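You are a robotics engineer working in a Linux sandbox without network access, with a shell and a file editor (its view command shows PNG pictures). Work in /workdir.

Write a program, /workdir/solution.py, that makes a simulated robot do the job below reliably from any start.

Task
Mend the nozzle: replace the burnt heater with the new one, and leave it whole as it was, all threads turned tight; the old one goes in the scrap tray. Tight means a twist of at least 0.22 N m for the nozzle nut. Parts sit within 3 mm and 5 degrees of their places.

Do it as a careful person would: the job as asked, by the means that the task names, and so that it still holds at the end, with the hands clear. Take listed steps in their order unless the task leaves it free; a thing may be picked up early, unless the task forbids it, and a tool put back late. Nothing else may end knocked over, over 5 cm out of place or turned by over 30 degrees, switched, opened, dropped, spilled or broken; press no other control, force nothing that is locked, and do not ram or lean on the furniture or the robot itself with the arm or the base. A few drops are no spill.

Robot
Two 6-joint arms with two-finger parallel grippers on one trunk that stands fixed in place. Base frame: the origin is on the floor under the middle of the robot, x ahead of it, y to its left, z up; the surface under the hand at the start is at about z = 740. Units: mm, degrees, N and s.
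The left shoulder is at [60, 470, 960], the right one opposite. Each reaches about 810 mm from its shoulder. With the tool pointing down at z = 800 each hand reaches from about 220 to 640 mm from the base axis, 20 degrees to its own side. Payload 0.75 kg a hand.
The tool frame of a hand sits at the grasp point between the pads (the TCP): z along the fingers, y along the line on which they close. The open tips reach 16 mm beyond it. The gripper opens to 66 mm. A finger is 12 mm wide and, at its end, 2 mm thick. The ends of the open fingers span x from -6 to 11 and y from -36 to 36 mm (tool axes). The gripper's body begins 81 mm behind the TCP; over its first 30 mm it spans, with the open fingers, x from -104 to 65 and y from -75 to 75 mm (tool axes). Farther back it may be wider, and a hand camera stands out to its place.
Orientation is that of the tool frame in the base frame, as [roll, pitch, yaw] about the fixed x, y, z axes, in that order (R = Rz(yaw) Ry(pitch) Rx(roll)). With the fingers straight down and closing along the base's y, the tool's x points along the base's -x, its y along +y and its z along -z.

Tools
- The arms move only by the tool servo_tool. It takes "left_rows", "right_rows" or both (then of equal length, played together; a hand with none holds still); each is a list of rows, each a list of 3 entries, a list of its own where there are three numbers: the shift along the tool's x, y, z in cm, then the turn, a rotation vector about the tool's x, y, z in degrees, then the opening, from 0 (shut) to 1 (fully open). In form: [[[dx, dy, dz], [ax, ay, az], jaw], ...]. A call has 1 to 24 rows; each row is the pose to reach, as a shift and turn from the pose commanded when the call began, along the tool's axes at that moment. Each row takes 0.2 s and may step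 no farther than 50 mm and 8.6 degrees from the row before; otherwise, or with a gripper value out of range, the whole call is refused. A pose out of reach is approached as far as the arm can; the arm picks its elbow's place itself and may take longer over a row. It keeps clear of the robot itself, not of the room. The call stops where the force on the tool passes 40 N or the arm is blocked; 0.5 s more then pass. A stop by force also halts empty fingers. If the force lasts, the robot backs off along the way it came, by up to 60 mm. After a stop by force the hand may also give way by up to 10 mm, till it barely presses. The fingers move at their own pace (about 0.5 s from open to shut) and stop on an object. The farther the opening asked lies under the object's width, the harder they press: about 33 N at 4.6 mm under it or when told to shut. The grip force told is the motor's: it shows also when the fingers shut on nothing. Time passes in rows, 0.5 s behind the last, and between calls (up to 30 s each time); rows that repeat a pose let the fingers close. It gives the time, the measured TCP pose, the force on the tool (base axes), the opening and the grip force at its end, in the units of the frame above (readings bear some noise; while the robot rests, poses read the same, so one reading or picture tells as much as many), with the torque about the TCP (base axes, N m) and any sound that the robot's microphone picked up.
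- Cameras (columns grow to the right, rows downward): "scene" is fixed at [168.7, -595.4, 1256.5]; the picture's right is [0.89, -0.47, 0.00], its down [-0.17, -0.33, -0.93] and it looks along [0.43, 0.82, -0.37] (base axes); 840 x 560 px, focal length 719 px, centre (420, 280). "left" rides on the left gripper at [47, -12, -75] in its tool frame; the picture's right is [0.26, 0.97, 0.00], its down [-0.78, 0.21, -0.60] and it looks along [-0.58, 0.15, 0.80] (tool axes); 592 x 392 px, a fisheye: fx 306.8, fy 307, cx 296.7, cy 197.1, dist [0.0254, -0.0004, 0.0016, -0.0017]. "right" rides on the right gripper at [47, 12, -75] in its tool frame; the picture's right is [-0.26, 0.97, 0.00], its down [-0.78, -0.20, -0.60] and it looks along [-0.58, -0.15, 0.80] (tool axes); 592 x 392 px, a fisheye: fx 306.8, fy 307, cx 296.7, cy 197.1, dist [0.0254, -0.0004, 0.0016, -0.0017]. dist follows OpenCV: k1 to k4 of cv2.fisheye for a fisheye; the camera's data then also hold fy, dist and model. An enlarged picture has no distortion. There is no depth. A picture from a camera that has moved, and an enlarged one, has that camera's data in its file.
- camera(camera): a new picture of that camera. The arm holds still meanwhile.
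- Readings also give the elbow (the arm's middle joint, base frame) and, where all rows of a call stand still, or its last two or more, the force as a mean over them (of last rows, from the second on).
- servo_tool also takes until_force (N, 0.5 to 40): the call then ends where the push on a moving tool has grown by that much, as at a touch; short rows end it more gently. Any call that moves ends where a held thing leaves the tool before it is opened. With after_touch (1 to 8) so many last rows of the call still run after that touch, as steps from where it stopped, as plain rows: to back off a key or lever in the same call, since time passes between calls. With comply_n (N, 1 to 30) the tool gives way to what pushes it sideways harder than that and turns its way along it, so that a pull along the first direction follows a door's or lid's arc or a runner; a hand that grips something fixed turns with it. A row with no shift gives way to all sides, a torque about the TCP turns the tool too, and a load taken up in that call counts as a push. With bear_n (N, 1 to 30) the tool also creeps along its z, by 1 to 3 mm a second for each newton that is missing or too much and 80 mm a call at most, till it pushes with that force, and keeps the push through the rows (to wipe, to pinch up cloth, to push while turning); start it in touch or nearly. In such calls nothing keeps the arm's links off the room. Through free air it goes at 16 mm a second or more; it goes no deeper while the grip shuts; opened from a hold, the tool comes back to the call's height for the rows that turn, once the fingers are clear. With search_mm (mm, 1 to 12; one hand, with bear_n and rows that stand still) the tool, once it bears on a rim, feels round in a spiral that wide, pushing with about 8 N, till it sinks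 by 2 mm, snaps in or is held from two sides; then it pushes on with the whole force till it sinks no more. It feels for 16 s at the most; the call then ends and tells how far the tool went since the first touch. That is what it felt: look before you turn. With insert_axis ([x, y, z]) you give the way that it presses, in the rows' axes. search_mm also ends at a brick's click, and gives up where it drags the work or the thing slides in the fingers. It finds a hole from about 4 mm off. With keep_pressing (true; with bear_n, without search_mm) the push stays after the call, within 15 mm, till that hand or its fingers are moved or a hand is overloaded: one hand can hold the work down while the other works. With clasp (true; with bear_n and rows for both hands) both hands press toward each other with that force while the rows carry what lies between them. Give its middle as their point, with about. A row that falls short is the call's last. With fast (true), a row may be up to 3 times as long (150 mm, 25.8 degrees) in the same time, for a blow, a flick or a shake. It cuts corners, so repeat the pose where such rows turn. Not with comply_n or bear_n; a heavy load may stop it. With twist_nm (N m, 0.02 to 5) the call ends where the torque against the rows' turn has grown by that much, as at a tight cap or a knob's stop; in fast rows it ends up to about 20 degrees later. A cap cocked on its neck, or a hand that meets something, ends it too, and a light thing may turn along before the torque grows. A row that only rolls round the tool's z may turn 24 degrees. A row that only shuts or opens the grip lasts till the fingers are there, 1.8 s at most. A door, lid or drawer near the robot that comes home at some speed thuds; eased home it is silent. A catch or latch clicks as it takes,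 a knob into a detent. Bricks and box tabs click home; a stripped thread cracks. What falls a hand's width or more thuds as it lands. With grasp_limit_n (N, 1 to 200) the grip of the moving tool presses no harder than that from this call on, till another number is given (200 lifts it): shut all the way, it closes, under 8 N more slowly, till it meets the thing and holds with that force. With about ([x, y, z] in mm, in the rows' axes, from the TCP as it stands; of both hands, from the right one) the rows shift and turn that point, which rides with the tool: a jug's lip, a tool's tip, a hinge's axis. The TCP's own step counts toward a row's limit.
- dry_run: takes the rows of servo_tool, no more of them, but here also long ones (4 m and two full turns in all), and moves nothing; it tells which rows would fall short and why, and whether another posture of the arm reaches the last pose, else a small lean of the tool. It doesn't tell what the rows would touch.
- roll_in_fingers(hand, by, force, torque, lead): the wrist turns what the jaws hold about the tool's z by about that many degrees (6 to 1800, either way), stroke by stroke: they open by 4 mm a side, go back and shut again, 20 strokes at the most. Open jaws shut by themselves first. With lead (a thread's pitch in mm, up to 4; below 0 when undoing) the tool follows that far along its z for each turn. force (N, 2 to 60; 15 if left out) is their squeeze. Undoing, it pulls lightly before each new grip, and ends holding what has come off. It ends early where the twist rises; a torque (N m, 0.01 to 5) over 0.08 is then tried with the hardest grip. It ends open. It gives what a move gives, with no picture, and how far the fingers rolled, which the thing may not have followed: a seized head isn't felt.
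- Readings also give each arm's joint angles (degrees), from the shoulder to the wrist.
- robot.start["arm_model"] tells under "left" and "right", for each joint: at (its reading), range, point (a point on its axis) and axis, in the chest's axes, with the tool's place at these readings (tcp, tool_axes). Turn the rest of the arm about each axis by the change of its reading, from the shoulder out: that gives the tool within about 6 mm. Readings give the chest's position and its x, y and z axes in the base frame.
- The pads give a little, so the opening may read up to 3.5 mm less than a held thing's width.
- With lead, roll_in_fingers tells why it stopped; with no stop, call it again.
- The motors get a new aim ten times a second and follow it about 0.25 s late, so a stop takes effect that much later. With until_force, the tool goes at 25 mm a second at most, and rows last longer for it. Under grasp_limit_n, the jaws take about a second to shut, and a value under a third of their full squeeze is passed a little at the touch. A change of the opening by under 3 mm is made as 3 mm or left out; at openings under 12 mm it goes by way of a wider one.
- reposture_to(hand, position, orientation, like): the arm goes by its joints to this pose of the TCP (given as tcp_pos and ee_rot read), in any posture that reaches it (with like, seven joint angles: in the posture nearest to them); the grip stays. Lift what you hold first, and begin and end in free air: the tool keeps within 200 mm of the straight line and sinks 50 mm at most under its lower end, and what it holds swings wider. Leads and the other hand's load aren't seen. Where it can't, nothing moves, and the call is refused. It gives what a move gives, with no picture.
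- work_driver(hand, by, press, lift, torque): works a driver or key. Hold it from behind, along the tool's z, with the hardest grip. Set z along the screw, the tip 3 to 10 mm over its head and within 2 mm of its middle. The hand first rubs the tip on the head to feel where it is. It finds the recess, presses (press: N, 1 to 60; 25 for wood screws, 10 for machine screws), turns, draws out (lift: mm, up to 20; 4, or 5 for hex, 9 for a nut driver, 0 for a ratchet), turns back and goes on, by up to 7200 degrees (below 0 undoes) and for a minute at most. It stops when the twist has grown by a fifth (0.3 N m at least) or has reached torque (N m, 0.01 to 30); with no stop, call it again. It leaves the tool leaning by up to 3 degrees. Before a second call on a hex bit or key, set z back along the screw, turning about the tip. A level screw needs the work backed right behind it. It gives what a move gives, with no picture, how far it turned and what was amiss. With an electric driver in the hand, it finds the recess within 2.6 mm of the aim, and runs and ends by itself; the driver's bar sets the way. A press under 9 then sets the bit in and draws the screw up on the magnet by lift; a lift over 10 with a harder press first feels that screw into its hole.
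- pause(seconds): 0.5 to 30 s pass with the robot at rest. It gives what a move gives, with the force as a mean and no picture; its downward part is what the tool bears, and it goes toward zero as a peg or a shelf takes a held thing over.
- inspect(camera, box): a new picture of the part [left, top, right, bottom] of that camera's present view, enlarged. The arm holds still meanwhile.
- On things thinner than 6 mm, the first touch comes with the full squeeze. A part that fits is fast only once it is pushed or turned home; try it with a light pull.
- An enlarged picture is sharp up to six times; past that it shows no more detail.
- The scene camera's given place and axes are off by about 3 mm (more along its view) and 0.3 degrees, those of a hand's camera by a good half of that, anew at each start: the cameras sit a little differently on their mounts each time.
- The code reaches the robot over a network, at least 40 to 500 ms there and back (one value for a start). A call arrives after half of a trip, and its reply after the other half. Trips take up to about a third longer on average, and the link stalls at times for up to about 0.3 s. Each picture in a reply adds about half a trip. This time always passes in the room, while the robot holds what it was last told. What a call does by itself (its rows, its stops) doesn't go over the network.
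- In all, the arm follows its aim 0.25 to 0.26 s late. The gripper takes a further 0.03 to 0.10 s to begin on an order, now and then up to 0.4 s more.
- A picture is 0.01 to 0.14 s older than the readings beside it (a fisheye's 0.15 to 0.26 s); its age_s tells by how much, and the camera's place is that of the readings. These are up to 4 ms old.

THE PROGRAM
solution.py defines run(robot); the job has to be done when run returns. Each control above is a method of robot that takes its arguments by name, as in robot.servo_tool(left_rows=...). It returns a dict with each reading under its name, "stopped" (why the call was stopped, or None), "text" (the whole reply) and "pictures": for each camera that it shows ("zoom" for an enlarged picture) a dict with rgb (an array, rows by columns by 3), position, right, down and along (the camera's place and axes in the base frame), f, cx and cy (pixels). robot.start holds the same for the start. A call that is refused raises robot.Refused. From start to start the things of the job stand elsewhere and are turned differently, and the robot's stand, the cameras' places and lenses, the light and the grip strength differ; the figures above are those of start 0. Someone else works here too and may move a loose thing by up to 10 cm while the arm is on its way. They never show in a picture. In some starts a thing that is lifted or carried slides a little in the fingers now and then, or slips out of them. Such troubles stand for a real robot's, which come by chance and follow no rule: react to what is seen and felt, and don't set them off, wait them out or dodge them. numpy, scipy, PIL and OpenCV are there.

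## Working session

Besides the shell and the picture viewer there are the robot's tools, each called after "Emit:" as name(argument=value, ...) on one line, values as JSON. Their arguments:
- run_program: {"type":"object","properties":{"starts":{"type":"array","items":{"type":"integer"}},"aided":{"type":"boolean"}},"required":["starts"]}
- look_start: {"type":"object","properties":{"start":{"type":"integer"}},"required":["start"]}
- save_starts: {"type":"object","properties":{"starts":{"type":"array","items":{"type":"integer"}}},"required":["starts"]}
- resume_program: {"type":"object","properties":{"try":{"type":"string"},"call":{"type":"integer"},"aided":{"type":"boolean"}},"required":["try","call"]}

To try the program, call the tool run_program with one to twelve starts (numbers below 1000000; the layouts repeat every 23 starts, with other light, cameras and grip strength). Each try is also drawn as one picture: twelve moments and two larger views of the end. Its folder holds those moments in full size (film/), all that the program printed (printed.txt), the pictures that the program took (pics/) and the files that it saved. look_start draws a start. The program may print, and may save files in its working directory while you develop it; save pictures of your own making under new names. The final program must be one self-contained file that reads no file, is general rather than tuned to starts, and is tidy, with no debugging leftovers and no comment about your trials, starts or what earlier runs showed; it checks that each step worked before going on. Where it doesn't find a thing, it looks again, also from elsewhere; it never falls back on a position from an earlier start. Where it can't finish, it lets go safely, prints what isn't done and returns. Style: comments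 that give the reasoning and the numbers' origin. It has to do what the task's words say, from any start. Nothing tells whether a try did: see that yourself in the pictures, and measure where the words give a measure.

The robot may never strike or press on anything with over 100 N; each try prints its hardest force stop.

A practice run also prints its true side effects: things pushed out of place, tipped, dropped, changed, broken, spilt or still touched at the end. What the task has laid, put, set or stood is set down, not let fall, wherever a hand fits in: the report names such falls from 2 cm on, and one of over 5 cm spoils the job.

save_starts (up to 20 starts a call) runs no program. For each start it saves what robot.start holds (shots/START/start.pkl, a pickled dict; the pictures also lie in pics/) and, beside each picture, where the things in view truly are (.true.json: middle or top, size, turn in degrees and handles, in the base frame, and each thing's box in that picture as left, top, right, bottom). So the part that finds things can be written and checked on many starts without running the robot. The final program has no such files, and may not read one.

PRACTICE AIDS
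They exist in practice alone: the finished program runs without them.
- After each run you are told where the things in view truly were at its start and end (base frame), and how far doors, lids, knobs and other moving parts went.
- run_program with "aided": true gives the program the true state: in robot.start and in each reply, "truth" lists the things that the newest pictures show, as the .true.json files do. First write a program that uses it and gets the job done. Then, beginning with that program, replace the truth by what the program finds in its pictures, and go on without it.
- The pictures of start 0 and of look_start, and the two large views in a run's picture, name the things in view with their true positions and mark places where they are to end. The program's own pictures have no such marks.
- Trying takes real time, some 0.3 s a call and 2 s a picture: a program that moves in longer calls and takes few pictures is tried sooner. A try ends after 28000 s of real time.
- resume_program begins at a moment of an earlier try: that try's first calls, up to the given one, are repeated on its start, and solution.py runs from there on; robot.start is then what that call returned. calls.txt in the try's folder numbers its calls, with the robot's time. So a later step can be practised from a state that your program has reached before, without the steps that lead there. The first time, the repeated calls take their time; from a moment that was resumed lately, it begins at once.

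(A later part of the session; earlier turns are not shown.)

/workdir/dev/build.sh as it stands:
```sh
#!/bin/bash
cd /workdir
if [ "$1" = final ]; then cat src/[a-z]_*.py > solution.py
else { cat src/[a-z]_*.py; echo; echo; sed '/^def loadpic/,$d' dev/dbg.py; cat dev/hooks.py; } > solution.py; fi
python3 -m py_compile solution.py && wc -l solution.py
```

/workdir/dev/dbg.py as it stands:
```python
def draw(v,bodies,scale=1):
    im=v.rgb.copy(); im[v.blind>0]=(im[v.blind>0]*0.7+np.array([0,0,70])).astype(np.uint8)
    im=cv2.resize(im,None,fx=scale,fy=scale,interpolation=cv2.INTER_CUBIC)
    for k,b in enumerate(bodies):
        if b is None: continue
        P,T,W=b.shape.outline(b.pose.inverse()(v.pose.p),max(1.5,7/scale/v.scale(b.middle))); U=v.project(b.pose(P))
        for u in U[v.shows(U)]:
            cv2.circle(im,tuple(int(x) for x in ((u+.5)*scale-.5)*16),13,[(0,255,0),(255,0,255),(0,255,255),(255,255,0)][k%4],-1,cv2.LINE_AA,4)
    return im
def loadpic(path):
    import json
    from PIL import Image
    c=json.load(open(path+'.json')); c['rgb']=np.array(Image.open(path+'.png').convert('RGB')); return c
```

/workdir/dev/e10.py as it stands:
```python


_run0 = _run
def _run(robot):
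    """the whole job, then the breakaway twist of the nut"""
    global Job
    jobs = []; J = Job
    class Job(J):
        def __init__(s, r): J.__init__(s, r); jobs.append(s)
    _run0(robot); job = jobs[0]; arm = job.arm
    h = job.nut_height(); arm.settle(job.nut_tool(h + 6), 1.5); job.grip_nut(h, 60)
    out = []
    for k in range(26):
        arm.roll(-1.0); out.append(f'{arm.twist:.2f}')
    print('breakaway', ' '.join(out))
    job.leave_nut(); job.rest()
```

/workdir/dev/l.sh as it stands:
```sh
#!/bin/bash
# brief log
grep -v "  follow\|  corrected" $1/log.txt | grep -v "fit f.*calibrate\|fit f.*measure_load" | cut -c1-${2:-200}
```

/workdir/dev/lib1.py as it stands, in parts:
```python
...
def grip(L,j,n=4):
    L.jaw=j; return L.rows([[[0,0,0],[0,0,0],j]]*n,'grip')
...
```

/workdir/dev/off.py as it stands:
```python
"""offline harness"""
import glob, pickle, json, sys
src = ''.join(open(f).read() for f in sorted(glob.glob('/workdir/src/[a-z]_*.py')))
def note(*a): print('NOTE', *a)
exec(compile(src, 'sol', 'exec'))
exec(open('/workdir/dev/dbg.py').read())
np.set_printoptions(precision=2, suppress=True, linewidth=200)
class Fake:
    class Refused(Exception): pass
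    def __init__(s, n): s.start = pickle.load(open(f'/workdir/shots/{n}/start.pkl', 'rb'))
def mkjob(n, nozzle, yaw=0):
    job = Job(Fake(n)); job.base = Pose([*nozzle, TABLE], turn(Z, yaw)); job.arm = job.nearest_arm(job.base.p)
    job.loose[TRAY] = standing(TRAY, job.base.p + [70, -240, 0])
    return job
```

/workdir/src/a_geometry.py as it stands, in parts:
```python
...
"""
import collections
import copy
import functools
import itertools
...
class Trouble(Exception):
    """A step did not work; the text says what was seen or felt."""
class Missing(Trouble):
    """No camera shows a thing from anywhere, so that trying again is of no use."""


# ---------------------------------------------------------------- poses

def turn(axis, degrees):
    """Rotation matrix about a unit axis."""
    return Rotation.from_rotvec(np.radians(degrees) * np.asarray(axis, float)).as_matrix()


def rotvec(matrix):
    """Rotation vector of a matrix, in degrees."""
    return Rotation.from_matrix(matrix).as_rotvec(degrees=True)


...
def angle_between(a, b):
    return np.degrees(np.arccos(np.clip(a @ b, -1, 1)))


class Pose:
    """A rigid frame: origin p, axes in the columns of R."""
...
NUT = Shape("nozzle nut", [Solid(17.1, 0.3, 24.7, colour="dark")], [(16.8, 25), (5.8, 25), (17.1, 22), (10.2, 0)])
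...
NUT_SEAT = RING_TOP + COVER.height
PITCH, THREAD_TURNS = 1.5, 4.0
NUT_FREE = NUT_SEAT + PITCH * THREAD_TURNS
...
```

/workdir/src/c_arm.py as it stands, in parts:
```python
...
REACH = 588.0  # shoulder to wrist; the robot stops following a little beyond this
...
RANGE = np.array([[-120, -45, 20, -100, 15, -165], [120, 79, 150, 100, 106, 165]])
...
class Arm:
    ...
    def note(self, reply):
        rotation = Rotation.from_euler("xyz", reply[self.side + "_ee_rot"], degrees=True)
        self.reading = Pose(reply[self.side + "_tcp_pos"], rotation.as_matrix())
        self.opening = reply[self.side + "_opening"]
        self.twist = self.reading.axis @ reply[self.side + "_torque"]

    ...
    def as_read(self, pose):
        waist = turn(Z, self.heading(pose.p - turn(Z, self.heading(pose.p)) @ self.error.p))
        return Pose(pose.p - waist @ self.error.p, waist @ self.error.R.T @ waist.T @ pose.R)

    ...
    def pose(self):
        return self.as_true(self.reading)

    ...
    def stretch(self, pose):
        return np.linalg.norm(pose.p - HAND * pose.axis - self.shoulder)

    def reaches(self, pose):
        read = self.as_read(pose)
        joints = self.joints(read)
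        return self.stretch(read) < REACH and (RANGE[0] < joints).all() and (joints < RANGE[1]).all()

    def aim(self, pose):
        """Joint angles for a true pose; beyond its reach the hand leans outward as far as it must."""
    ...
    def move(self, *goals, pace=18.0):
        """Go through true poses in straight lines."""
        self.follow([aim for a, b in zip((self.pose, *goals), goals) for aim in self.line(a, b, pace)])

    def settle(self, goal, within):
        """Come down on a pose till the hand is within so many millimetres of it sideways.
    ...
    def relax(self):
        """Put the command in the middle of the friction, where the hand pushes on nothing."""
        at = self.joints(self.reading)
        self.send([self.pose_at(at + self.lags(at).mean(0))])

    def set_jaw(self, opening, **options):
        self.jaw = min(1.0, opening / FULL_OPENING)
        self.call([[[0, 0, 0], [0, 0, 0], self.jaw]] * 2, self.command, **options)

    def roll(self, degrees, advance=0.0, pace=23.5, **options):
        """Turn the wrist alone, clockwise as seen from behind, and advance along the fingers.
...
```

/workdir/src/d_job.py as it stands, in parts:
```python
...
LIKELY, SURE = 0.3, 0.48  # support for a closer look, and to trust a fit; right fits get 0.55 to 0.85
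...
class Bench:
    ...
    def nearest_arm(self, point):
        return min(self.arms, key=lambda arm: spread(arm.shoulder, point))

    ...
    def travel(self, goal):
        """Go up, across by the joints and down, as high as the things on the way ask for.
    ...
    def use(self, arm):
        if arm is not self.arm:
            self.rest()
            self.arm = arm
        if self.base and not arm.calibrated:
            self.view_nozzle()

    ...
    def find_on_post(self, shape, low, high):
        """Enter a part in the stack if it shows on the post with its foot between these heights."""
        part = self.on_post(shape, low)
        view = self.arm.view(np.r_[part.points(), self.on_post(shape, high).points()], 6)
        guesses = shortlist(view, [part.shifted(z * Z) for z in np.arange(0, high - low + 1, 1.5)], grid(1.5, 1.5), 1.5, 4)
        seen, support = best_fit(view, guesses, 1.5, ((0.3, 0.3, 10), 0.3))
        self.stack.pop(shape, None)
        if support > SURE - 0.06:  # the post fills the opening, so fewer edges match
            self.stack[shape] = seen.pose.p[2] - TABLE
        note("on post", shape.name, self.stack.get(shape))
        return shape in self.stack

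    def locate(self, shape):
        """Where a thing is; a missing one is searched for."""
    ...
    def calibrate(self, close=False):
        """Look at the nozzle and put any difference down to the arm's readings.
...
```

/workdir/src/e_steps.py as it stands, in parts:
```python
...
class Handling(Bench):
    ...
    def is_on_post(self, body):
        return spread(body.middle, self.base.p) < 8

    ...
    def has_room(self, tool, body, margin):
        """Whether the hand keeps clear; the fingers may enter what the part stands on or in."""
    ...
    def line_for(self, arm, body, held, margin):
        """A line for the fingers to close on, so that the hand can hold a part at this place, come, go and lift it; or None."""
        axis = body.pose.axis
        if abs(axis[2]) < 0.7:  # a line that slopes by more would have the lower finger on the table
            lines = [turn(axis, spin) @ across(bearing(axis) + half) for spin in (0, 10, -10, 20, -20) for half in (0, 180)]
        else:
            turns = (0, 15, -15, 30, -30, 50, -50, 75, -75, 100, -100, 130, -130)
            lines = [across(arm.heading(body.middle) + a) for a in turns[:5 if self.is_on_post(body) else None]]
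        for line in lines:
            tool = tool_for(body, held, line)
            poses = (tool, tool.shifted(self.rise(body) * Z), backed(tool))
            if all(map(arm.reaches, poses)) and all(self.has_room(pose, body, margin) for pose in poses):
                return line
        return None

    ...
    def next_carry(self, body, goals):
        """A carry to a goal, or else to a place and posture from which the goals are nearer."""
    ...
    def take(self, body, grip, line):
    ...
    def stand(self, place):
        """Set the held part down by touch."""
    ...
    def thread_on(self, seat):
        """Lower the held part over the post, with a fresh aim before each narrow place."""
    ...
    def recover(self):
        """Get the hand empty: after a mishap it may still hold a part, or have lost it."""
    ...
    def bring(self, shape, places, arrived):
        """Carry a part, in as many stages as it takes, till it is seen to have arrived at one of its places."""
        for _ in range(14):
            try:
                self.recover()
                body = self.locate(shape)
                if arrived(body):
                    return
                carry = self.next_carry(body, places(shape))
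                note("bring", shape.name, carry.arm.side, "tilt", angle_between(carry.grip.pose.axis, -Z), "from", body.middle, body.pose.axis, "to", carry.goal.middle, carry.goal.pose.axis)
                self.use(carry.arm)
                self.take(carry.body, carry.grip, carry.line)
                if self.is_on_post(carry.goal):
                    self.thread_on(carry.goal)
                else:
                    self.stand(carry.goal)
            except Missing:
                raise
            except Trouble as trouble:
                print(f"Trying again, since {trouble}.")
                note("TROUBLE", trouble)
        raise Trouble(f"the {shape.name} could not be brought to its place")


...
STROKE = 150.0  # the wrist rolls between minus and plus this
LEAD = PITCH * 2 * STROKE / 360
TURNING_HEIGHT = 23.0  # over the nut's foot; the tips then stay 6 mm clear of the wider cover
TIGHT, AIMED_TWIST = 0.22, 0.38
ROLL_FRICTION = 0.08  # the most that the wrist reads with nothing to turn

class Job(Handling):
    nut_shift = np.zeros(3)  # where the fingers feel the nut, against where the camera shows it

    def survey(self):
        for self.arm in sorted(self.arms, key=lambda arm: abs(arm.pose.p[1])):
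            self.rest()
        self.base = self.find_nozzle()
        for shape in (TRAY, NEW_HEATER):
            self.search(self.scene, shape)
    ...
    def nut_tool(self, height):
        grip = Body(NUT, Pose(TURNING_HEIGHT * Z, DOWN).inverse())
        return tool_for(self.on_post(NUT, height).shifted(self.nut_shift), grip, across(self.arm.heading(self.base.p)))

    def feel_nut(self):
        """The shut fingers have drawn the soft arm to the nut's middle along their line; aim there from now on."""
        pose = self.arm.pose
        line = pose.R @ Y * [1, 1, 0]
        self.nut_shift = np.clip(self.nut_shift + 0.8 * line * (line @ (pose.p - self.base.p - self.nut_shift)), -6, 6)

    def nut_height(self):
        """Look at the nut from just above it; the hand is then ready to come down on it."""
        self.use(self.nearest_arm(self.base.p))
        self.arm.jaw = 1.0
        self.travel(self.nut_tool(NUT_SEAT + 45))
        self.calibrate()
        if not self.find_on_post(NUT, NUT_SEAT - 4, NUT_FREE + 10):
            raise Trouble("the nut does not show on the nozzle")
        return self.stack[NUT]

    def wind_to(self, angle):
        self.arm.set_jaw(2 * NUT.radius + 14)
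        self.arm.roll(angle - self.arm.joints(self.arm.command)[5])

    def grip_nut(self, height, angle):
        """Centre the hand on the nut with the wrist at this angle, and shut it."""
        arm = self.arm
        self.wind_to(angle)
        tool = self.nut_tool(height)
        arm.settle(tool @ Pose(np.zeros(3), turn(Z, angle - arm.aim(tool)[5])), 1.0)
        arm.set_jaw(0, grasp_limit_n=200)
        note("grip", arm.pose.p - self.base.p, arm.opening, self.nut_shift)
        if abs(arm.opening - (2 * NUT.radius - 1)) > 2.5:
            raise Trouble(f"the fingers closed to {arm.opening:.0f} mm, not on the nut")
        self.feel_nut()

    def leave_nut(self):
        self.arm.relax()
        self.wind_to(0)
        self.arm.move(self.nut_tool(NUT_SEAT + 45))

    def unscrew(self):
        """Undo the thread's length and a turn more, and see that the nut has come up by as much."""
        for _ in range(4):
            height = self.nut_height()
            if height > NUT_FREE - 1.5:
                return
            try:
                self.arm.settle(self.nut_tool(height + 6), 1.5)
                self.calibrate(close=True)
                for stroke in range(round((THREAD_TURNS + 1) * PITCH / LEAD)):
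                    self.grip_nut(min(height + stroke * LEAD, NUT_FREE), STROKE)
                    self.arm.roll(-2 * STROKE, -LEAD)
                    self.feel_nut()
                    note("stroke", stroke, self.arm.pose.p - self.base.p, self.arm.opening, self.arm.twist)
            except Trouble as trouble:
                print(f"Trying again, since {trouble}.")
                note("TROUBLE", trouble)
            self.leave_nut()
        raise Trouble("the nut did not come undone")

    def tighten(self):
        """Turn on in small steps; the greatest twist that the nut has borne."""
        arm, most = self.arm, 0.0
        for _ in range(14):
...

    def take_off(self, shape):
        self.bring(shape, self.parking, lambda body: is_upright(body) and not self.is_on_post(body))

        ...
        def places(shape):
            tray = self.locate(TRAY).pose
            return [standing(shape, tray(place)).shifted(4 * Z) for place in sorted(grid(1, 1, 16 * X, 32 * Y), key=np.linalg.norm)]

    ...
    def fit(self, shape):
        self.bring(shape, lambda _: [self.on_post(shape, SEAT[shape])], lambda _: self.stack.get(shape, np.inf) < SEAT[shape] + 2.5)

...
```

```bash
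cd /workdir && python3 - <<'EOF'
import re
p='src/c_arm.py'; s=open(p).read()
s=s.replace('''    def reaches(self, pose):
        read = self.as_read(pose)
        joints = self.joints(read)
        return self.stretch(read) < REACH and (RANGE[0] < joints).all() and (joints < RANGE[1]).all()
''','''    def reaches(self, pose, spare):
        """Whether the arm gets to a pose with so many millimetres, and a fifth as many degrees, to spare."""
        read = self.as_read(pose)
        joints = self.joints(read)
        return min(REACH - self.stretch(read), *5 * (joints - RANGE[0]), *5 * (RANGE[1] - joints)) > spare
''')
open(p,'w').write(s)
p='src/e_steps.py'; s=open(p).read()
s=s.replace('''            if all(map(arm.reaches, poses)) and all(self.has_room(pose, body, margin) for pose in poses):''',
'''            if all(arm.reaches(pose, max(0, margin - 2)) and self.has_room(pose, body, margin) for pose in poses):''')
a=s.index('TIGHT, AIMED_TWIST'); b=s.index('class Job')
s=s[:a]+'''# The wrist reads up to 0.08 N m with nothing to turn, which must not count toward the task's 0.22.
# The aim is nearly twice the task's figure; the fingers slip before they could do much more.
ENOUGH_TWIST, AIMED_TWIST = 0.22 + 0.08, 0.46


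'''+s[b:]
a=s.index('    def nut_height(self):'); b=s.index('    def wind_to')
s=s[:a]+'''    def nut_height(self):
        """Look at the nut from just above it; the hand is then ready to come down on it."""
        self.use(self.nearest_arm(self.base.p))
        self.arm.jaw = 1.0
        self.travel(self.nut_tool(NUT_SEAT + 45))
        for _ in range(2):  # the nut is part of the yardstick, so a surprise asks for a second look
            supposed = self.stack[NUT]
            self.calibrate()
            if not self.find_on_post(NUT, NUT_SEAT - 4, NUT_FREE + 10):
                raise Trouble("the nut does not show on the nozzle")
            if abs(self.stack[NUT] - supposed) < 1:
                break
        return self.stack[NUT]

'''+s[b:]
a=s.index('    def grip_nut('); b=s.index('    def take_off')
s=s[:a]+'''    def grip_nut(self, height, angle):
        """Centre the hand on the nut with the wrist at this angle, and shut it."""
        arm, tool, self.stack[NUT] = self.arm, self.nut_tool(height), height
        self.wind_to(angle)
        arm.settle(tool @ Pose(np.zeros(3), turn(Z, angle - arm.aim(tool)[5])), 1.0)
        arm.set_jaw(0, grasp_limit_n=200)
        note("grip", arm.pose.p - self.base.p, arm.opening, self.nut_shift)
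        if abs(arm.opening - (2 * NUT.radius - 1)) > 2.5:
            raise Trouble(f"the fingers closed to {arm.opening:.0f} mm, not on the nut")
        self.feel_nut()

    @contextlib.contextmanager
    def round_nut(self, height):
        """Have the fingers round the nut, and take them off it again whatever happens."""
        try:
            self.arm.settle(self.nut_tool(height + 6), 1.5)
            self.calibrate(close=True)
            yield
        finally:
            self.arm.relax()
            self.wind_to(0)
            self.arm.move(self.nut_tool(NUT_SEAT + 45))

    def unscrew(self):
        """Undo the thread's length and a turn more, and see that the nut has come up by as much."""
        for _ in range(6):
            with another_try():
                if not self.is_on_post(self.locate(NUT)):
                    return
                height = self.nut_height()
                if height > NUT_FREE - 1.5:
                    return
                with self.round_nut(height):
                    for stroke in range(round((THREAD_TURNS + 1) * PITCH / LEAD)):
                        self.grip_nut(min(height + stroke * LEAD, NUT_FREE), STROKE)
                        self.arm.roll(-2 * STROKE, -LEAD)
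                        self.feel_nut()
                        note("stroke", stroke, self.arm.pose.p - self.base.p, self.arm.opening, self.arm.twist)
        raise Trouble("the nut did not come undone")

    def tighten(self):
        """Turn on in small steps; the greatest twist that the nut has borne.

        The twist grows by about 0.02 N m a degree and scatters by 0.03, so two readings are averaged.
        """
        arm, most = self.arm, 0.0
        for _ in range(20):
            before = arm.twist
            arm.roll(1.5)
            note("tighten", arm.twist, arm.joints(arm.reading)[5], arm.joints(arm.command)[5], arm.pose.p - self.base.p, arm.opening)
            most = max(most, -(before + arm.twist) / 2)
            if most > AIMED_TWIST:
                break
        return most

    def run_down(self, height):
        """Screw the nut on till it resists, then tighten it, with a fresh grip if the fingers slip; the twist reached."""
        arm, twists = self.arm, []
        for stroke in range(10):
            self.grip_nut(max(height - stroke * LEAD, NUT_SEAT), -STROKE)
            # At 40 degrees a second the wrist stops before the twist has grown much further.
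            stopped = arm.roll(2 * STROKE - 30, LEAD, pace=8, twist_nm=0.14)
            self.feel_nut()
            note("stroke", stroke, arm.pose.p - self.base.p, arm.opening, arm.twist, arm.joints(arm.reading)[5], stopped)
            if stopped or -arm.twist > 0.15:
                twists.append(self.tighten())
                if twists[-1] > AIMED_TWIST or sum(twist > ENOUGH_TWIST for twist in twists) == 3:
                    break
        return max(twists, default=0.0)

    def screw(self):
        """Tighten the nut, and see that it is down on the cover and not just jammed."""
        twist = 0.0
        for _ in range(6):
            with another_try():
                self.fit(NUT)
                height = self.nut_height()
                if height < NUT_SEAT + 1.5 and twist > ENOUGH_TWIST:
                    return
                with self.round_nut(height):
                    twist = self.run_down(height)
        raise Trouble("the nut did not get tight")

'''+s[b:]
a=s.index('        for _ in range(14):\n            try:'); b=s.index('        raise Trouble(f"the {shape.name} could not be brought')
s=s[:a]+'''        for _ in range(14):
            with another_try():
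                self.recover()
                body = self.locate(shape)
                if arrived(body):
                    return
                carry = self.next_carry(body, places(shape))
                note("bring", shape.name, carry.arm.side, "tilt", angle_between(carry.grip.pose.axis, -Z), "from", body.middle, body.pose.axis, "to", carry.goal.middle, carry.goal.pose.axis)
                self.use(carry.arm)
                self.take(carry.body, carry.grip, carry.line)
                if self.is_on_post(carry.goal):
                    self.thread_on(carry.goal)
                else:
                    self.stand(carry.goal)
'''+s[b:]
open(p,'w').write(s)

p='src/a_geometry.py'; s=open(p).read()
s=s.replace('import collections\n','import collections\nimport contextlib\n')
s=s.replace('''so that trying again is of no use."""
''','''so that trying again is of no use."""


@contextlib.contextmanager
def another_try():
    """Tell of a trouble and go on to the next round of the loop that this stands in."""
    try:
        yield
    except Missing:
        raise
    except Trouble as trouble:
        print(f"Trying again, since {trouble}.")
        note("TROUBLE", trouble)
''')
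open(p,'w').write(s)
p='src/d_job.py'; s=open(p).read()
s=s.replace('''        self.stack.pop(shape, None)
        if support > SURE - 0.06:''','''        self.stack.pop(shape, None)
        self.last_place[shape] = part.middle
        if support > SURE - 0.06:''')
open(p,'w').write(s)
EOF
sed -i 's/job.leave_nut(); job.rest()/job.arm.relax(); job.wind_to(0); job.arm.move(job.nut_tool(NUT_SEAT + 45)); job.rest()/; s/range(26)/range(30)/' dev/e10.py
dev/build.sh; cat /tmp/t6.py; ls shots/0 shots/0/pics; cat shots/0/pics/*scene*.true.json | head -c 3000
```

```text
1631 solution.py
exec(open('/workdir/dev/off.py').read())
import time
rng = np.random.default_rng(int(sys.argv[1]))
def mk(n, noz):
    job = mkjob(n, noz); job.stack = {OLD_HEATER: RING_TOP}
    def spots(shape, middle):
        cost = lambda place: spread(place, middle) + 2 * max(0, 400 - spread(place, job.nearest_arm(place).shoulder))
        places = middle + grid(200, 25)
        room = np.min([b.distance(places + 5 * Z) for b in job.bodies([shape])], axis=0)
        return sorted([p for p in places[room > 70] if 300 < p[0] < 680], key=cost)
    job.spots = spots
    return job
res = collections.Counter()
for trial in range(int(sys.argv[2])):
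    n, noz = [(0,(490,200)),(1,(490,100)),(10,(540,150)),(2,(490,-100)),(7,(490,-150))][trial % 5]
    job = mk(n, noz); shape = [COVER, NUT, NEW_HEATER][trial % 3]
    for other in (NUT, COVER):
        if other is not shape: job.loose[other] = job.parking(other)[0]
    while True:
        p = (job.base.p + job.yard) / 2 + [*rng.normal(0, 90, 2), 0]
        body = lying(shape, p, rng.uniform(0, 360)) if rng.random() < .8 else standing(shape, p).flipped()
        if p[0] > 200 and min(b.distance(body.points()).min() for b in job.bodies()) > 1: break
    b0 = body; path = []; t = time.time()
    if shape is not NUT: job.stack = {}
    goals = [job.on_post(shape, SEAT[shape])]
    if shape in HEATERS and body.pose.axis[2] < -.9: body = body.flipped()
    try:
        for k in range(6):
            job.loose[shape] = body
            c = job.next_carry(body, goals); path.append((c.arm.side[0], round(angle_between(c.grip.pose.axis, -Z)))); job.arm = c.arm
            body = c.goal
            if c.goal is goals[0]: break
        else: path.append('LOOP')
    except Trouble as e: path.append('FAIL')
    res[len(path) if path[-1] not in ('FAIL','LOOP') else path[-1]] += 1
    if path[-1] in ('FAIL','LOOP'): print(noz, shape.name, b0.middle, b0.pose.axis, f'r={spread(b0.middle, job.nearest_arm(job.base.p).shoulder):.0f} rel={bearing(b0.pose.axis)-job.nearest_arm(job.base.p).heading(b0.middle):.0f}', path, f'{time.time()-t:.1f}s', flush=True)
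print(res)
shots/0:
pics
start.pkl

shots/0/pics:
000_left.json
000_left.png
000_left.true.json
000_right.json
000_right.png
000_right.true.json
000_scene.json
000_scene.png
000_scene.true.json
{"time_s": 0.0, "things": [{"name": "insulating ring", "centre": [490.0, 200.0, 787.0], "size": [44.0, 44.0, 10.0], "yaw": -90.0, "tilt": 0, "foot_top_z": [782.0, 792.0], "box": [335, 361, 368, 380]}, {"name": "new heater", "centre": [617.0, 241.0, 771.0], "size": [30.0, 30.0, 62.0], "yaw": 145.0, "tilt": 0, "foot_top_z": [740.0, 802.0], "box": [410, 323, 431, 370]}, {"name": "cover tube", "centre": [490.0, 200.0, 825.0], "size": [38.0, 38.0, 67.0], "yaw": -90.0, "tilt": 0, "foot_top_z": [792.0, 859.0], "box": [335, 318, 366, 372]}, {"name": "copper tip", "centre": [490.0, 200.0, 877.0], "size": [17.0, 17.0, 36.0], "yaw": -90.0, "tilt": 0, "foot_top_z": [859.0, 895.0], "box": [345, 294, 353, 304]}, {"name": "nozzle nut", "centre": [490.0, 200.0, 872.0], "size": [34.0, 34.0, 25.0], "yaw": -90.0, "tilt": 0, "foot_top_z": [859.0, 884.0], "box": [336, 297, 363, 325]}, {"name": "scrap", "top": [560.0, -40.0, 744.0], "size": [154.0, 114.0], "yaw": -90.0}, {"name": "geared core", "centre": [360.0, 580.0, 780.0], "size": [39.0, 40.0, 80.0], "yaw": -81.0, "tilt": 0, "foot_top_z": [740.0, 820.0], "box": [182, 269, 206, 316]}, {"name": "scrap tray", "centre": [560.0, -40.0, 757.0], "size": [160.0, 120.0, 35.0], "yaw": -90.0, "tilt": 0, "foot_top_z": [740.0, 775.0], "box": [416, 411, 578, 538]}, {"name": "tip holder", "centre": [570.0, 570.0, 751.0], "size": [60.0, 50.0, 22.0], "yaw": -90.0, "tilt": 0, "foot_top_z": [740.0, 762.0], "box": [294, 276, 332, 303]}]}
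```

View /workdir/start0/pics/000_scene.png

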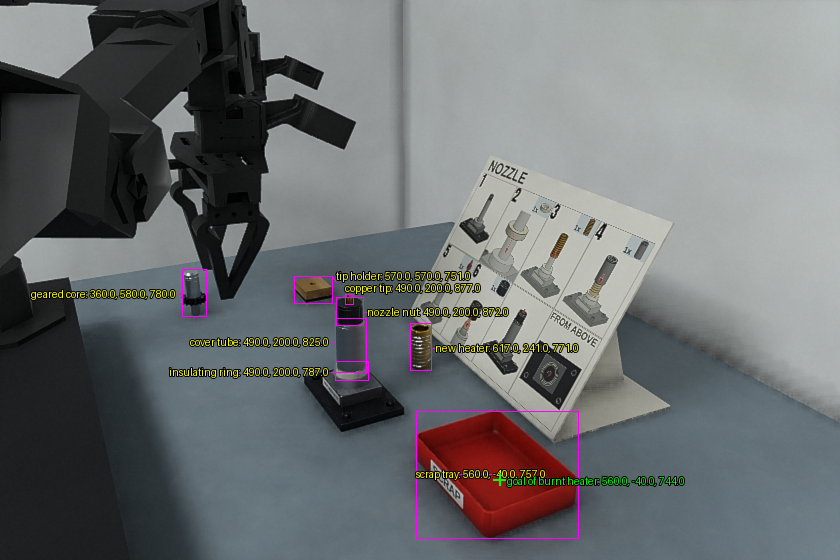

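```bash
cd /workdir && (timeout 500 python3 /tmp/t6.py 1 45 2>&1 | tail -6); dev/build.sh && cat dev/e10.py >> solution.py && python3 -m py_compile solution.py
```

```text
Counter({3: 29, 2: 14, 1: 2})
1631 solution.py
```

Emit:
run_program(starts=[11,12,15,16,18,19,7,2], aided=true)

```text
start 11: the program ran to its end; ended at 981 s after 395 calls; force stops 0; side effects: none; picture: runs/016_start11/film.png
truly, at the start (base frame, mm): insulating ring middle [490.0, 100.0, 787.0], turned -90.0 degrees; new heater middle [422.0, 222.0, 771.0], turned -153.0 degrees; cover tube middle [490.0, 100.0, 825.0], turned -90.0 degrees; copper tip middle [490.0, 100.0, 877.0], turned -90.0 degrees; nozzle nut middle [490.0, 100.0, 872.0], turned -90.0 degrees; scrap top [560.0, -140.0, 744.0], turned -90.0 degrees; scrap tray middle [560.0, -140.0, 757.0], turned -90.0 degrees
truly, at the end (base frame, mm): insulating ring middle [490.0, 100.0, 787.0], turned -90.0 degrees; new heater middle [490.0, 100.0, 823.0], turned -159.0 degrees; cover tube middle [491.0, 100.0, 825.0], turned -87.0 degrees; copper tip middle [490.0, 100.0, 877.0], turned -86.0 degrees; nozzle nut middle [490.0, 100.0, 872.0], turned -87.0 degrees; burnt heater middle [564.0, -134.0, 775.0], turned -134.0 degrees; scrap top [560.0, -140.0, 744.0], turned -90.0 degrees; geared core middle [360.0, 480.0, 780.0], turned -81.0 degrees
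Trying again, since the left arm was stopped: stopped in row 14 (left hand): the held thing left the tool; the commanded pose is now the measured one.
Done: the heater is replaced and the nut is tight.
breakaway 0.14 0.37 0.34 0.32 0.35 0.29 0.27 0.29 0.27 0.23 0.21 0.17 0.02 0.05 0.08 0.18 0.21 0.32 0.29 0.36 0.39 0.36 0.33 0.29 0.29 0.25 0.21 0.20 0.17 0.15

start 12: the program ran to its end; ended at 819 s after 401 calls; force stops 0; side effects: none; picture: runs/016_start12/film.png
truly, at the start (base frame, mm): insulating ring middle [490.0, 200.0, 787.0], turned -90.0 degrees; new heater middle [588.0, 108.0, 771.0], turned -102.0 degrees; cover tube middle [490.0, 200.0, 825.0], turned -90.0 degrees; copper tip middle [490.0, 200.0, 877.0], turned -90.0 degrees; nozzle nut middle [490.0, 200.0, 872.0], turned -90.0 degrees; scrap top [560.0, -40.0, 744.0], turned -90.0 degrees; scrap tray middle [560.0, -40.0, 757.0], turned -90.0 degrees; geared core middle [360.0, 580.0, 780.0], turned -81.0 degrees
truly, at the end (base frame, mm): insulating ring middle [490.0, 200.0, 787.0], turned -90.0 degrees; new heater middle [490.0, 200.0, 823.0], turned -119.0 degrees; cover tube middle [491.0, 200.0, 825.0], turned -89.0 degrees; copper tip middle [490.0, 200.0, 877.0], turned -90.0 degrees; nozzle nut middle [490.0, 200.0, 872.0], turned -137.0 degrees; burnt heater middle [559.0, -36.0, 775.0], turned -134.0 degrees; scrap top [560.0, -40.0, 744.0], turned -90.0 degrees
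Done: the heater is replaced and the nut is tight.
breakaway 0.25 0.39 0.42 0.36 0.40 0.33 0.35 0.32 0.26 0.27 0.27 0.22 0.24 0.23 0.17 0.12 0.06 0.07 0.16 0.17 0.24 0.27 0.25 0.32 0.36 0.39 0.33 0.32 0.34 0.30

start 15: the program ran to its end; ended at 803 s after 365 calls; force stops 0; side effects: none; picture: runs/016_start15/film.png
truly, at the start (base frame, mm): insulating ring middle [490.0, 100.0, 787.0], turned -90.0 degrees; new heater middle [392.0, 104.0, 771.0], turned 141.0 degrees; cover tube middle [490.0, 100.0, 825.0], turned -90.0 degrees; copper tip middle [490.0, 100.0, 877.0], turned -90.0 degrees; nozzle nut middle [490.0, 100.0, 872.0], turned -90.0 degrees; scrap top [560.0, -140.0, 744.0], turned -90.0 degrees; geared core middle [360.0, 480.0, 780.0], turned -81.0 degrees; tip holder middle [570.0, 470.0, 751.0], turned -90.0 degrees; scrap tray middle [560.0, -140.0, 757.0], turned -90.0 degrees
truly, at the end (base frame, mm): insulating ring middle [490.0, 100.0, 787.0], turned -90.0 degrees; new heater middle [490.0, 100.0, 823.0], turned -177.0 degrees; cover tube middle [490.0, 100.0, 825.0], turned -87.0 degrees; copper tip middle [490.0, 100.0, 877.0], turned -90.0 degrees; nozzle nut middle [490.0, 100.0, 872.0], turned -89.0 degrees; burnt heater middle [558.0, -135.0, 775.0], turned -131.0 degrees; scrap top [560.0, -140.0, 744.0], turned -90.0 degrees; geared core middle [360.0, 480.0, 780.0], turned -81.0 degrees
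Done: the heater is replaced and the nut is tight.
breakaway 0.17 0.34 0.32 0.32 0.28 0.23 0.25 0.21 0.22 0.03 0.09 0.07 0.07 0.13 0.12 0.18 0.19 0.29 0.30 0.34 0.39 0.38 0.37 0.32 0.29 0.28 0.24 0.22 0.16 0.16

start 16: the program ran to its end; ended at 951 s after 492 calls; force stops 0; side effects: none; picture: runs/016_start16/film.png
truly, at the start (base frame, mm): insulating ring middle [490.0, 200.0, 787.0], turned -90.0 degrees; new heater middle [575.0, 250.0, 771.0], turned -12.0 degrees; cover tube middle [490.0, 200.0, 825.0], turned -90.0 degrees; copper tip middle [490.0, 200.0, 877.0], turned -90.0 degrees; nozzle nut middle [490.0, 200.0, 872.0], turned -90.0 degrees; scrap top [560.0, -40.0, 744.0], turned -90.0 degrees; geared core middle [360.0, 580.0, 780.0], turned -81.0 degrees; scrap tray middle [560.0, -40.0, 757.0], turned -90.0 degrees; tip holder middle [570.0, 570.0, 751.0], turned -90.0 degrees
truly, at the end (base frame, mm): insulating ring middle [490.0, 200.0, 787.0], turned -90.0 degrees; new heater middle [490.0, 200.0, 823.0], turned 8.0 degrees; cover tube middle [491.0, 200.0, 825.0], turned -86.0 degrees; copper tip middle [490.0, 200.0, 877.0], turned -101.0 degrees; nozzle nut middle [490.0, 200.0, 872.0], turned -101.0 degrees; burnt heater middle [562.0, 14.0, 775.0], turned 163.0 degrees; scrap top [560.0, -36.0, 744.0], turned -88.0 degrees
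Trying again, since the right arm was stopped: stopped in row 6 (right hand): the held thing left the tool; the commanded pose is now the measured one.
Done: the heater is replaced and the nut is tight.
breakaway 0.08 0.20 0.17 0.16 0.15 0.04 0.06 0.04 0.23 0.28 0.31 0.37 0.39 0.37 0.34 0.31 0.20 0.22 0.21 0.18 0.19 0.13 0.14 0.20 0.08 0.08 0.12 0.12 0.06 0.07

start 18: the program ran to its end; ended at 780 s after 363 calls; force stops 0; side effects: none; picture: runs/016_start18/film.png
truly, at the start (base frame, mm): insulating ring middle [490.0, 200.0, 787.0], turned -90.0 degrees; new heater middle [602.0, 165.0, 771.0], turned 176.0 degrees; cover tube middle [490.0, 200.0, 825.0], turned -90.0 degrees; copper tip middle [490.0, 200.0, 877.0], turned -90.0 degrees; nozzle nut middle [490.0, 200.0, 872.0], turned -90.0 degrees; scrap top [560.0, -40.0, 744.0], turned -90.0 degrees; geared core middle [360.0, 580.0, 780.0], turned -81.0 degrees; scrap tray middle [560.0, -40.0, 757.0], turned -90.0 degrees
truly, at the end (base frame, mm): insulating ring middle [490.0, 200.0, 787.0], turned -90.0 degrees; new heater middle [490.0, 200.0, 823.0], turned 176.0 degrees; cover tube middle [491.0, 200.0, 825.0], turned -88.0 degrees; copper tip middle [490.0, 200.0, 877.0], turned -89.0 degrees; nozzle nut middle [490.0, 200.0, 872.0], turned -108.0 degrees; burnt heater middle [549.0, -8.0, 775.0], turned -86.0 degrees; scrap top [561.0, -41.0, 744.0], turned -90.0 degrees
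Done: the heater is replaced and the nut is tight.
breakaway 0.20 0.36 0.36 0.32 0.36 0.29 0.30 0.28 0.26 0.21 0.22 0.23 0.05 0.02 0.09 0.10 0.17 0.17 0.29 0.29 0.33 0.35 0.39 0.39 0.38 0.34 0.30 0.24 0.24 0.19

start 19: the program ran to its end; ended at 706 s after 356 calls; force stops 0; side effects: none; picture: runs/016_start19/film.png
truly, at the start (base frame, mm): insulating ring middle [490.0, 200.0, 787.0], turned -90.0 degrees; new heater middle [587.0, 114.0, 771.0], turned 99.0 degrees; cover tube middle [490.0, 200.0, 825.0], turned -90.0 degrees; copper tip middle [490.0, 200.0, 877.0], turned -90.0 degrees; nozzle nut middle [490.0, 200.0, 872.0], turned -90.0 degrees; scrap top [560.0, -40.0, 744.0], turned -90.0 degrees; scrap tray middle [560.0, -40.0, 757.0], turned -90.0 degrees
truly, at the end (base frame, mm): insulating ring middle [490.0, 200.0, 787.0], turned -90.0 degrees; new heater middle [490.0, 200.0, 823.0], turned 101.0 degrees; cover tube middle [490.0, 199.0, 825.0], turned -78.0 degrees; copper tip middle [490.0, 200.0, 877.0], turned -90.0 degrees; nozzle nut middle [490.0, 200.0, 872.0], turned -110.0 degrees; burnt heater middle [563.0, -11.0, 775.0], turned -129.0 degrees; scrap top [560.0, -40.0, 744.0], turned -90.0 degrees
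Done: the heater is replaced and the nut is tight.
breakaway 0.16 0.25 0.27 0.37 0.34 0.38 0.42 0.39 0.33 0.33 0.34 0.30 0.25 0.22 0.24 0.18 0.19 0.18 0.16 0.15 0.13 0.06 0.10 0.11 0.14 0.11 0.08 0.05 0.07 0.06

start 7: the program crashed; ended at 1070 s after 437 calls; force stops 1, the hardest at 42 N; side effects: none; picture: runs/016_start7/film.png
truly, at the start (base frame, mm): insulating ring middle [490.0, -150.0, 787.0], turned -90.0 degrees; new heater middle [529.0, 98.0, 771.0], turned 47.0 degrees; cover tube middle [490.0, -150.0, 825.0], turned -90.0 degrees; copper tip middle [490.0, -150.0, 877.0], turned -90.0 degrees; nozzle nut middle [490.0, -150.0, 872.0], turned -90.0 degrees; scrap top [560.0, -390.0, 744.0], turned -90.0 degrees; geared core middle [360.0, 230.0, 780.0], turned -81.0 degrees; scrap tray middle [560.0, -390.0, 757.0], turned -90.0 degrees
truly, at the end (base frame, mm): insulating ring middle [490.0, -150.0, 787.0], turned -90.0 degrees; new heater middle [490.0, -150.0, 823.0], turned 8.0 degrees; cover tube middle [305.0, -101.0, 759.0], turned 44.0 degrees; copper tip middle [490.0, -150.0, 877.0], turned -90.0 degrees; nozzle nut middle [374.0, -241.0, 753.0], turned -88.0 degrees; burnt heater middle [560.0, -387.0, 775.0], turned -121.0 degrees; scrap top [560.0, -390.0, 744.0], turned -90.0 degrees; scrap tray middle [560.0, -390.0, 757.0], turned -90.0 degrees; geared core middle [360.0, 230.0, 780.0], turned -81.0 degrees
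Trying again, since the right arm was stopped: stopped in row 6 (right hand): the held thing left the tool; the commanded pose is now the measured one.
Trying again, since the fingers closed to 0 mm and missed the cover tube.
Trying again, since the cover tube is not where it was.
Trying again, since the right arm was stopped: stopped in row 10 (right hand): the force on the tool passed its limit at 42 N (the readings are from after the stop); the commanded pose is now the measured one.
Trying again, since the fingers closed to 0 mm and missed the cover tube.
Trying again, since a pose is out of reach.
Trying again, since the cover tube is out of reach.
Trying again, since the cover tube is out of reach.
Trying again, since the cover tube is out of reach.
Trying again, since the cover tube is out of reach.
Trying again, since the cover tube is out of reach.
Trying again, since the cover tube is out of reach.
Trying again, since the cover tube is out of reach.
Trying again, since the cover tube is out of reach.
Stopped, since the cover tube could not be brought to its place. Not done: fit the cover; put the nut on; tighten the nut.
Traceback (most recent call last):
  File "solution.py", line 1631, in run
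    _run(_Spy(robot)); log('END')
    ~~~~^^^^^^^^^^^^^
  File "solution.py", line 1642, in _run
    h = job.nut_height(); arm.settle(job.nut_tool(h + 6), 1.5); job.grip_nut(h, 60)
  File "solution.py", line 1432, in nut_height
    supposed = self.stack[NUT]
               ~~~~~~~~~~^^^^^
KeyError: <<run_path>.Shape object at 0x7fefdd3f29e0>

start 2: the program ran to its end; ended at 967 s after 440 calls; force stops 0; side effects: none; picture: runs/016_start2/film.png
truly, at the start (base frame, mm): insulating ring middle [490.0, -100.0, 787.0], turned -90.0 degrees; new heater middle [553.0, 41.0, 771.0], turned 146.0 degrees; cover tube middle [490.0, -100.0, 825.0], turned -90.0 degrees; copper tip middle [490.0, -100.0, 877.0], turned -90.0 degrees; nozzle nut middle [490.0, -100.0, 872.0], turned -90.0 degrees; scrap top [560.0, -340.0, 744.0], turned -90.0 degrees; geared core middle [360.0, 280.0, 780.0], turned -81.0 degrees
truly, at the end (base frame, mm): insulating ring middle [490.0, -100.0, 787.0], turned -90.0 degrees; new heater middle [490.0, -100.0, 823.0], turned 114.0 degrees; cover tube middle [491.0, -99.0, 825.0], turned -96.0 degrees; copper tip middle [490.0, -100.0, 877.0], turned -89.0 degrees; nozzle nut middle [490.0, -100.0, 872.0], turned -95.0 degrees; burnt heater middle [562.0, -334.0, 775.0], turned -121.0 degrees; scrap top [560.0, -340.0, 744.0], turned -90.0 degrees; geared core middle [360.0, 280.0, 780.0], turned -81.0 degrees
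Trying again, since the cover tube is not where it was.
Done: the heater is replaced and the nut is tight.
breakaway 0.12 0.24 0.27 0.23 0.23 0.06 0.05 0.09 0.10 0.10 0.15 0.20 0.20 0.22 0.28 0.33 0.37 0.38 0.36 0.35 0.33 0.27 0.26 0.28 0.22 0.22 0.15 0.16 0.12 0.12
```

```bash
cd /workdir && for s in 11 12 15 16 18 19 2; do echo "== $s"; grep -h "NOTE tighten\|NOTE stroke" runs/016_start$s/log.txt | awk '/stroke/{printf "\n s%s: ", $5} /tighten/{printf "%s ", $5}' | grep -v ": $"; echo; done; dev/l.sh runs/016_start7 200 | grep -v "fit f.*sight<search.* 0\.[012]" | sed -n '/bring cover tube right tilt 15.00 from \[[34]..\..* to \[4/,$p' | tail -n +1 | head -150
```

```text
== 11

 s5: -0.07 -0.37 -0.35 -0.42 -0.48 -0.49 

== 12

 s5: -0.00 -0.31 -0.37 -0.42 -0.44 -0.48 -0.50 

== 15

 s5: -0.12 -0.35 -0.42 -0.42 -0.44 -0.50 

== 16

 s5: -0.13 -0.28 -0.28 -0.33 -0.40 -0.42 -0.46 -0.46 

== 18

 s5: -0.07 -0.26 -0.27 -0.38 -0.38 -0.42 -0.46 -0.50 

== 19

 s5: -0.10 -0.24 -0.28 -0.27 -0.36 -0.38 -0.40 -0.41 -0.49 -0.51 

== 2

 s5: 0.02 -0.36 -0.41 -0.39 -0.45 -0.51 
```

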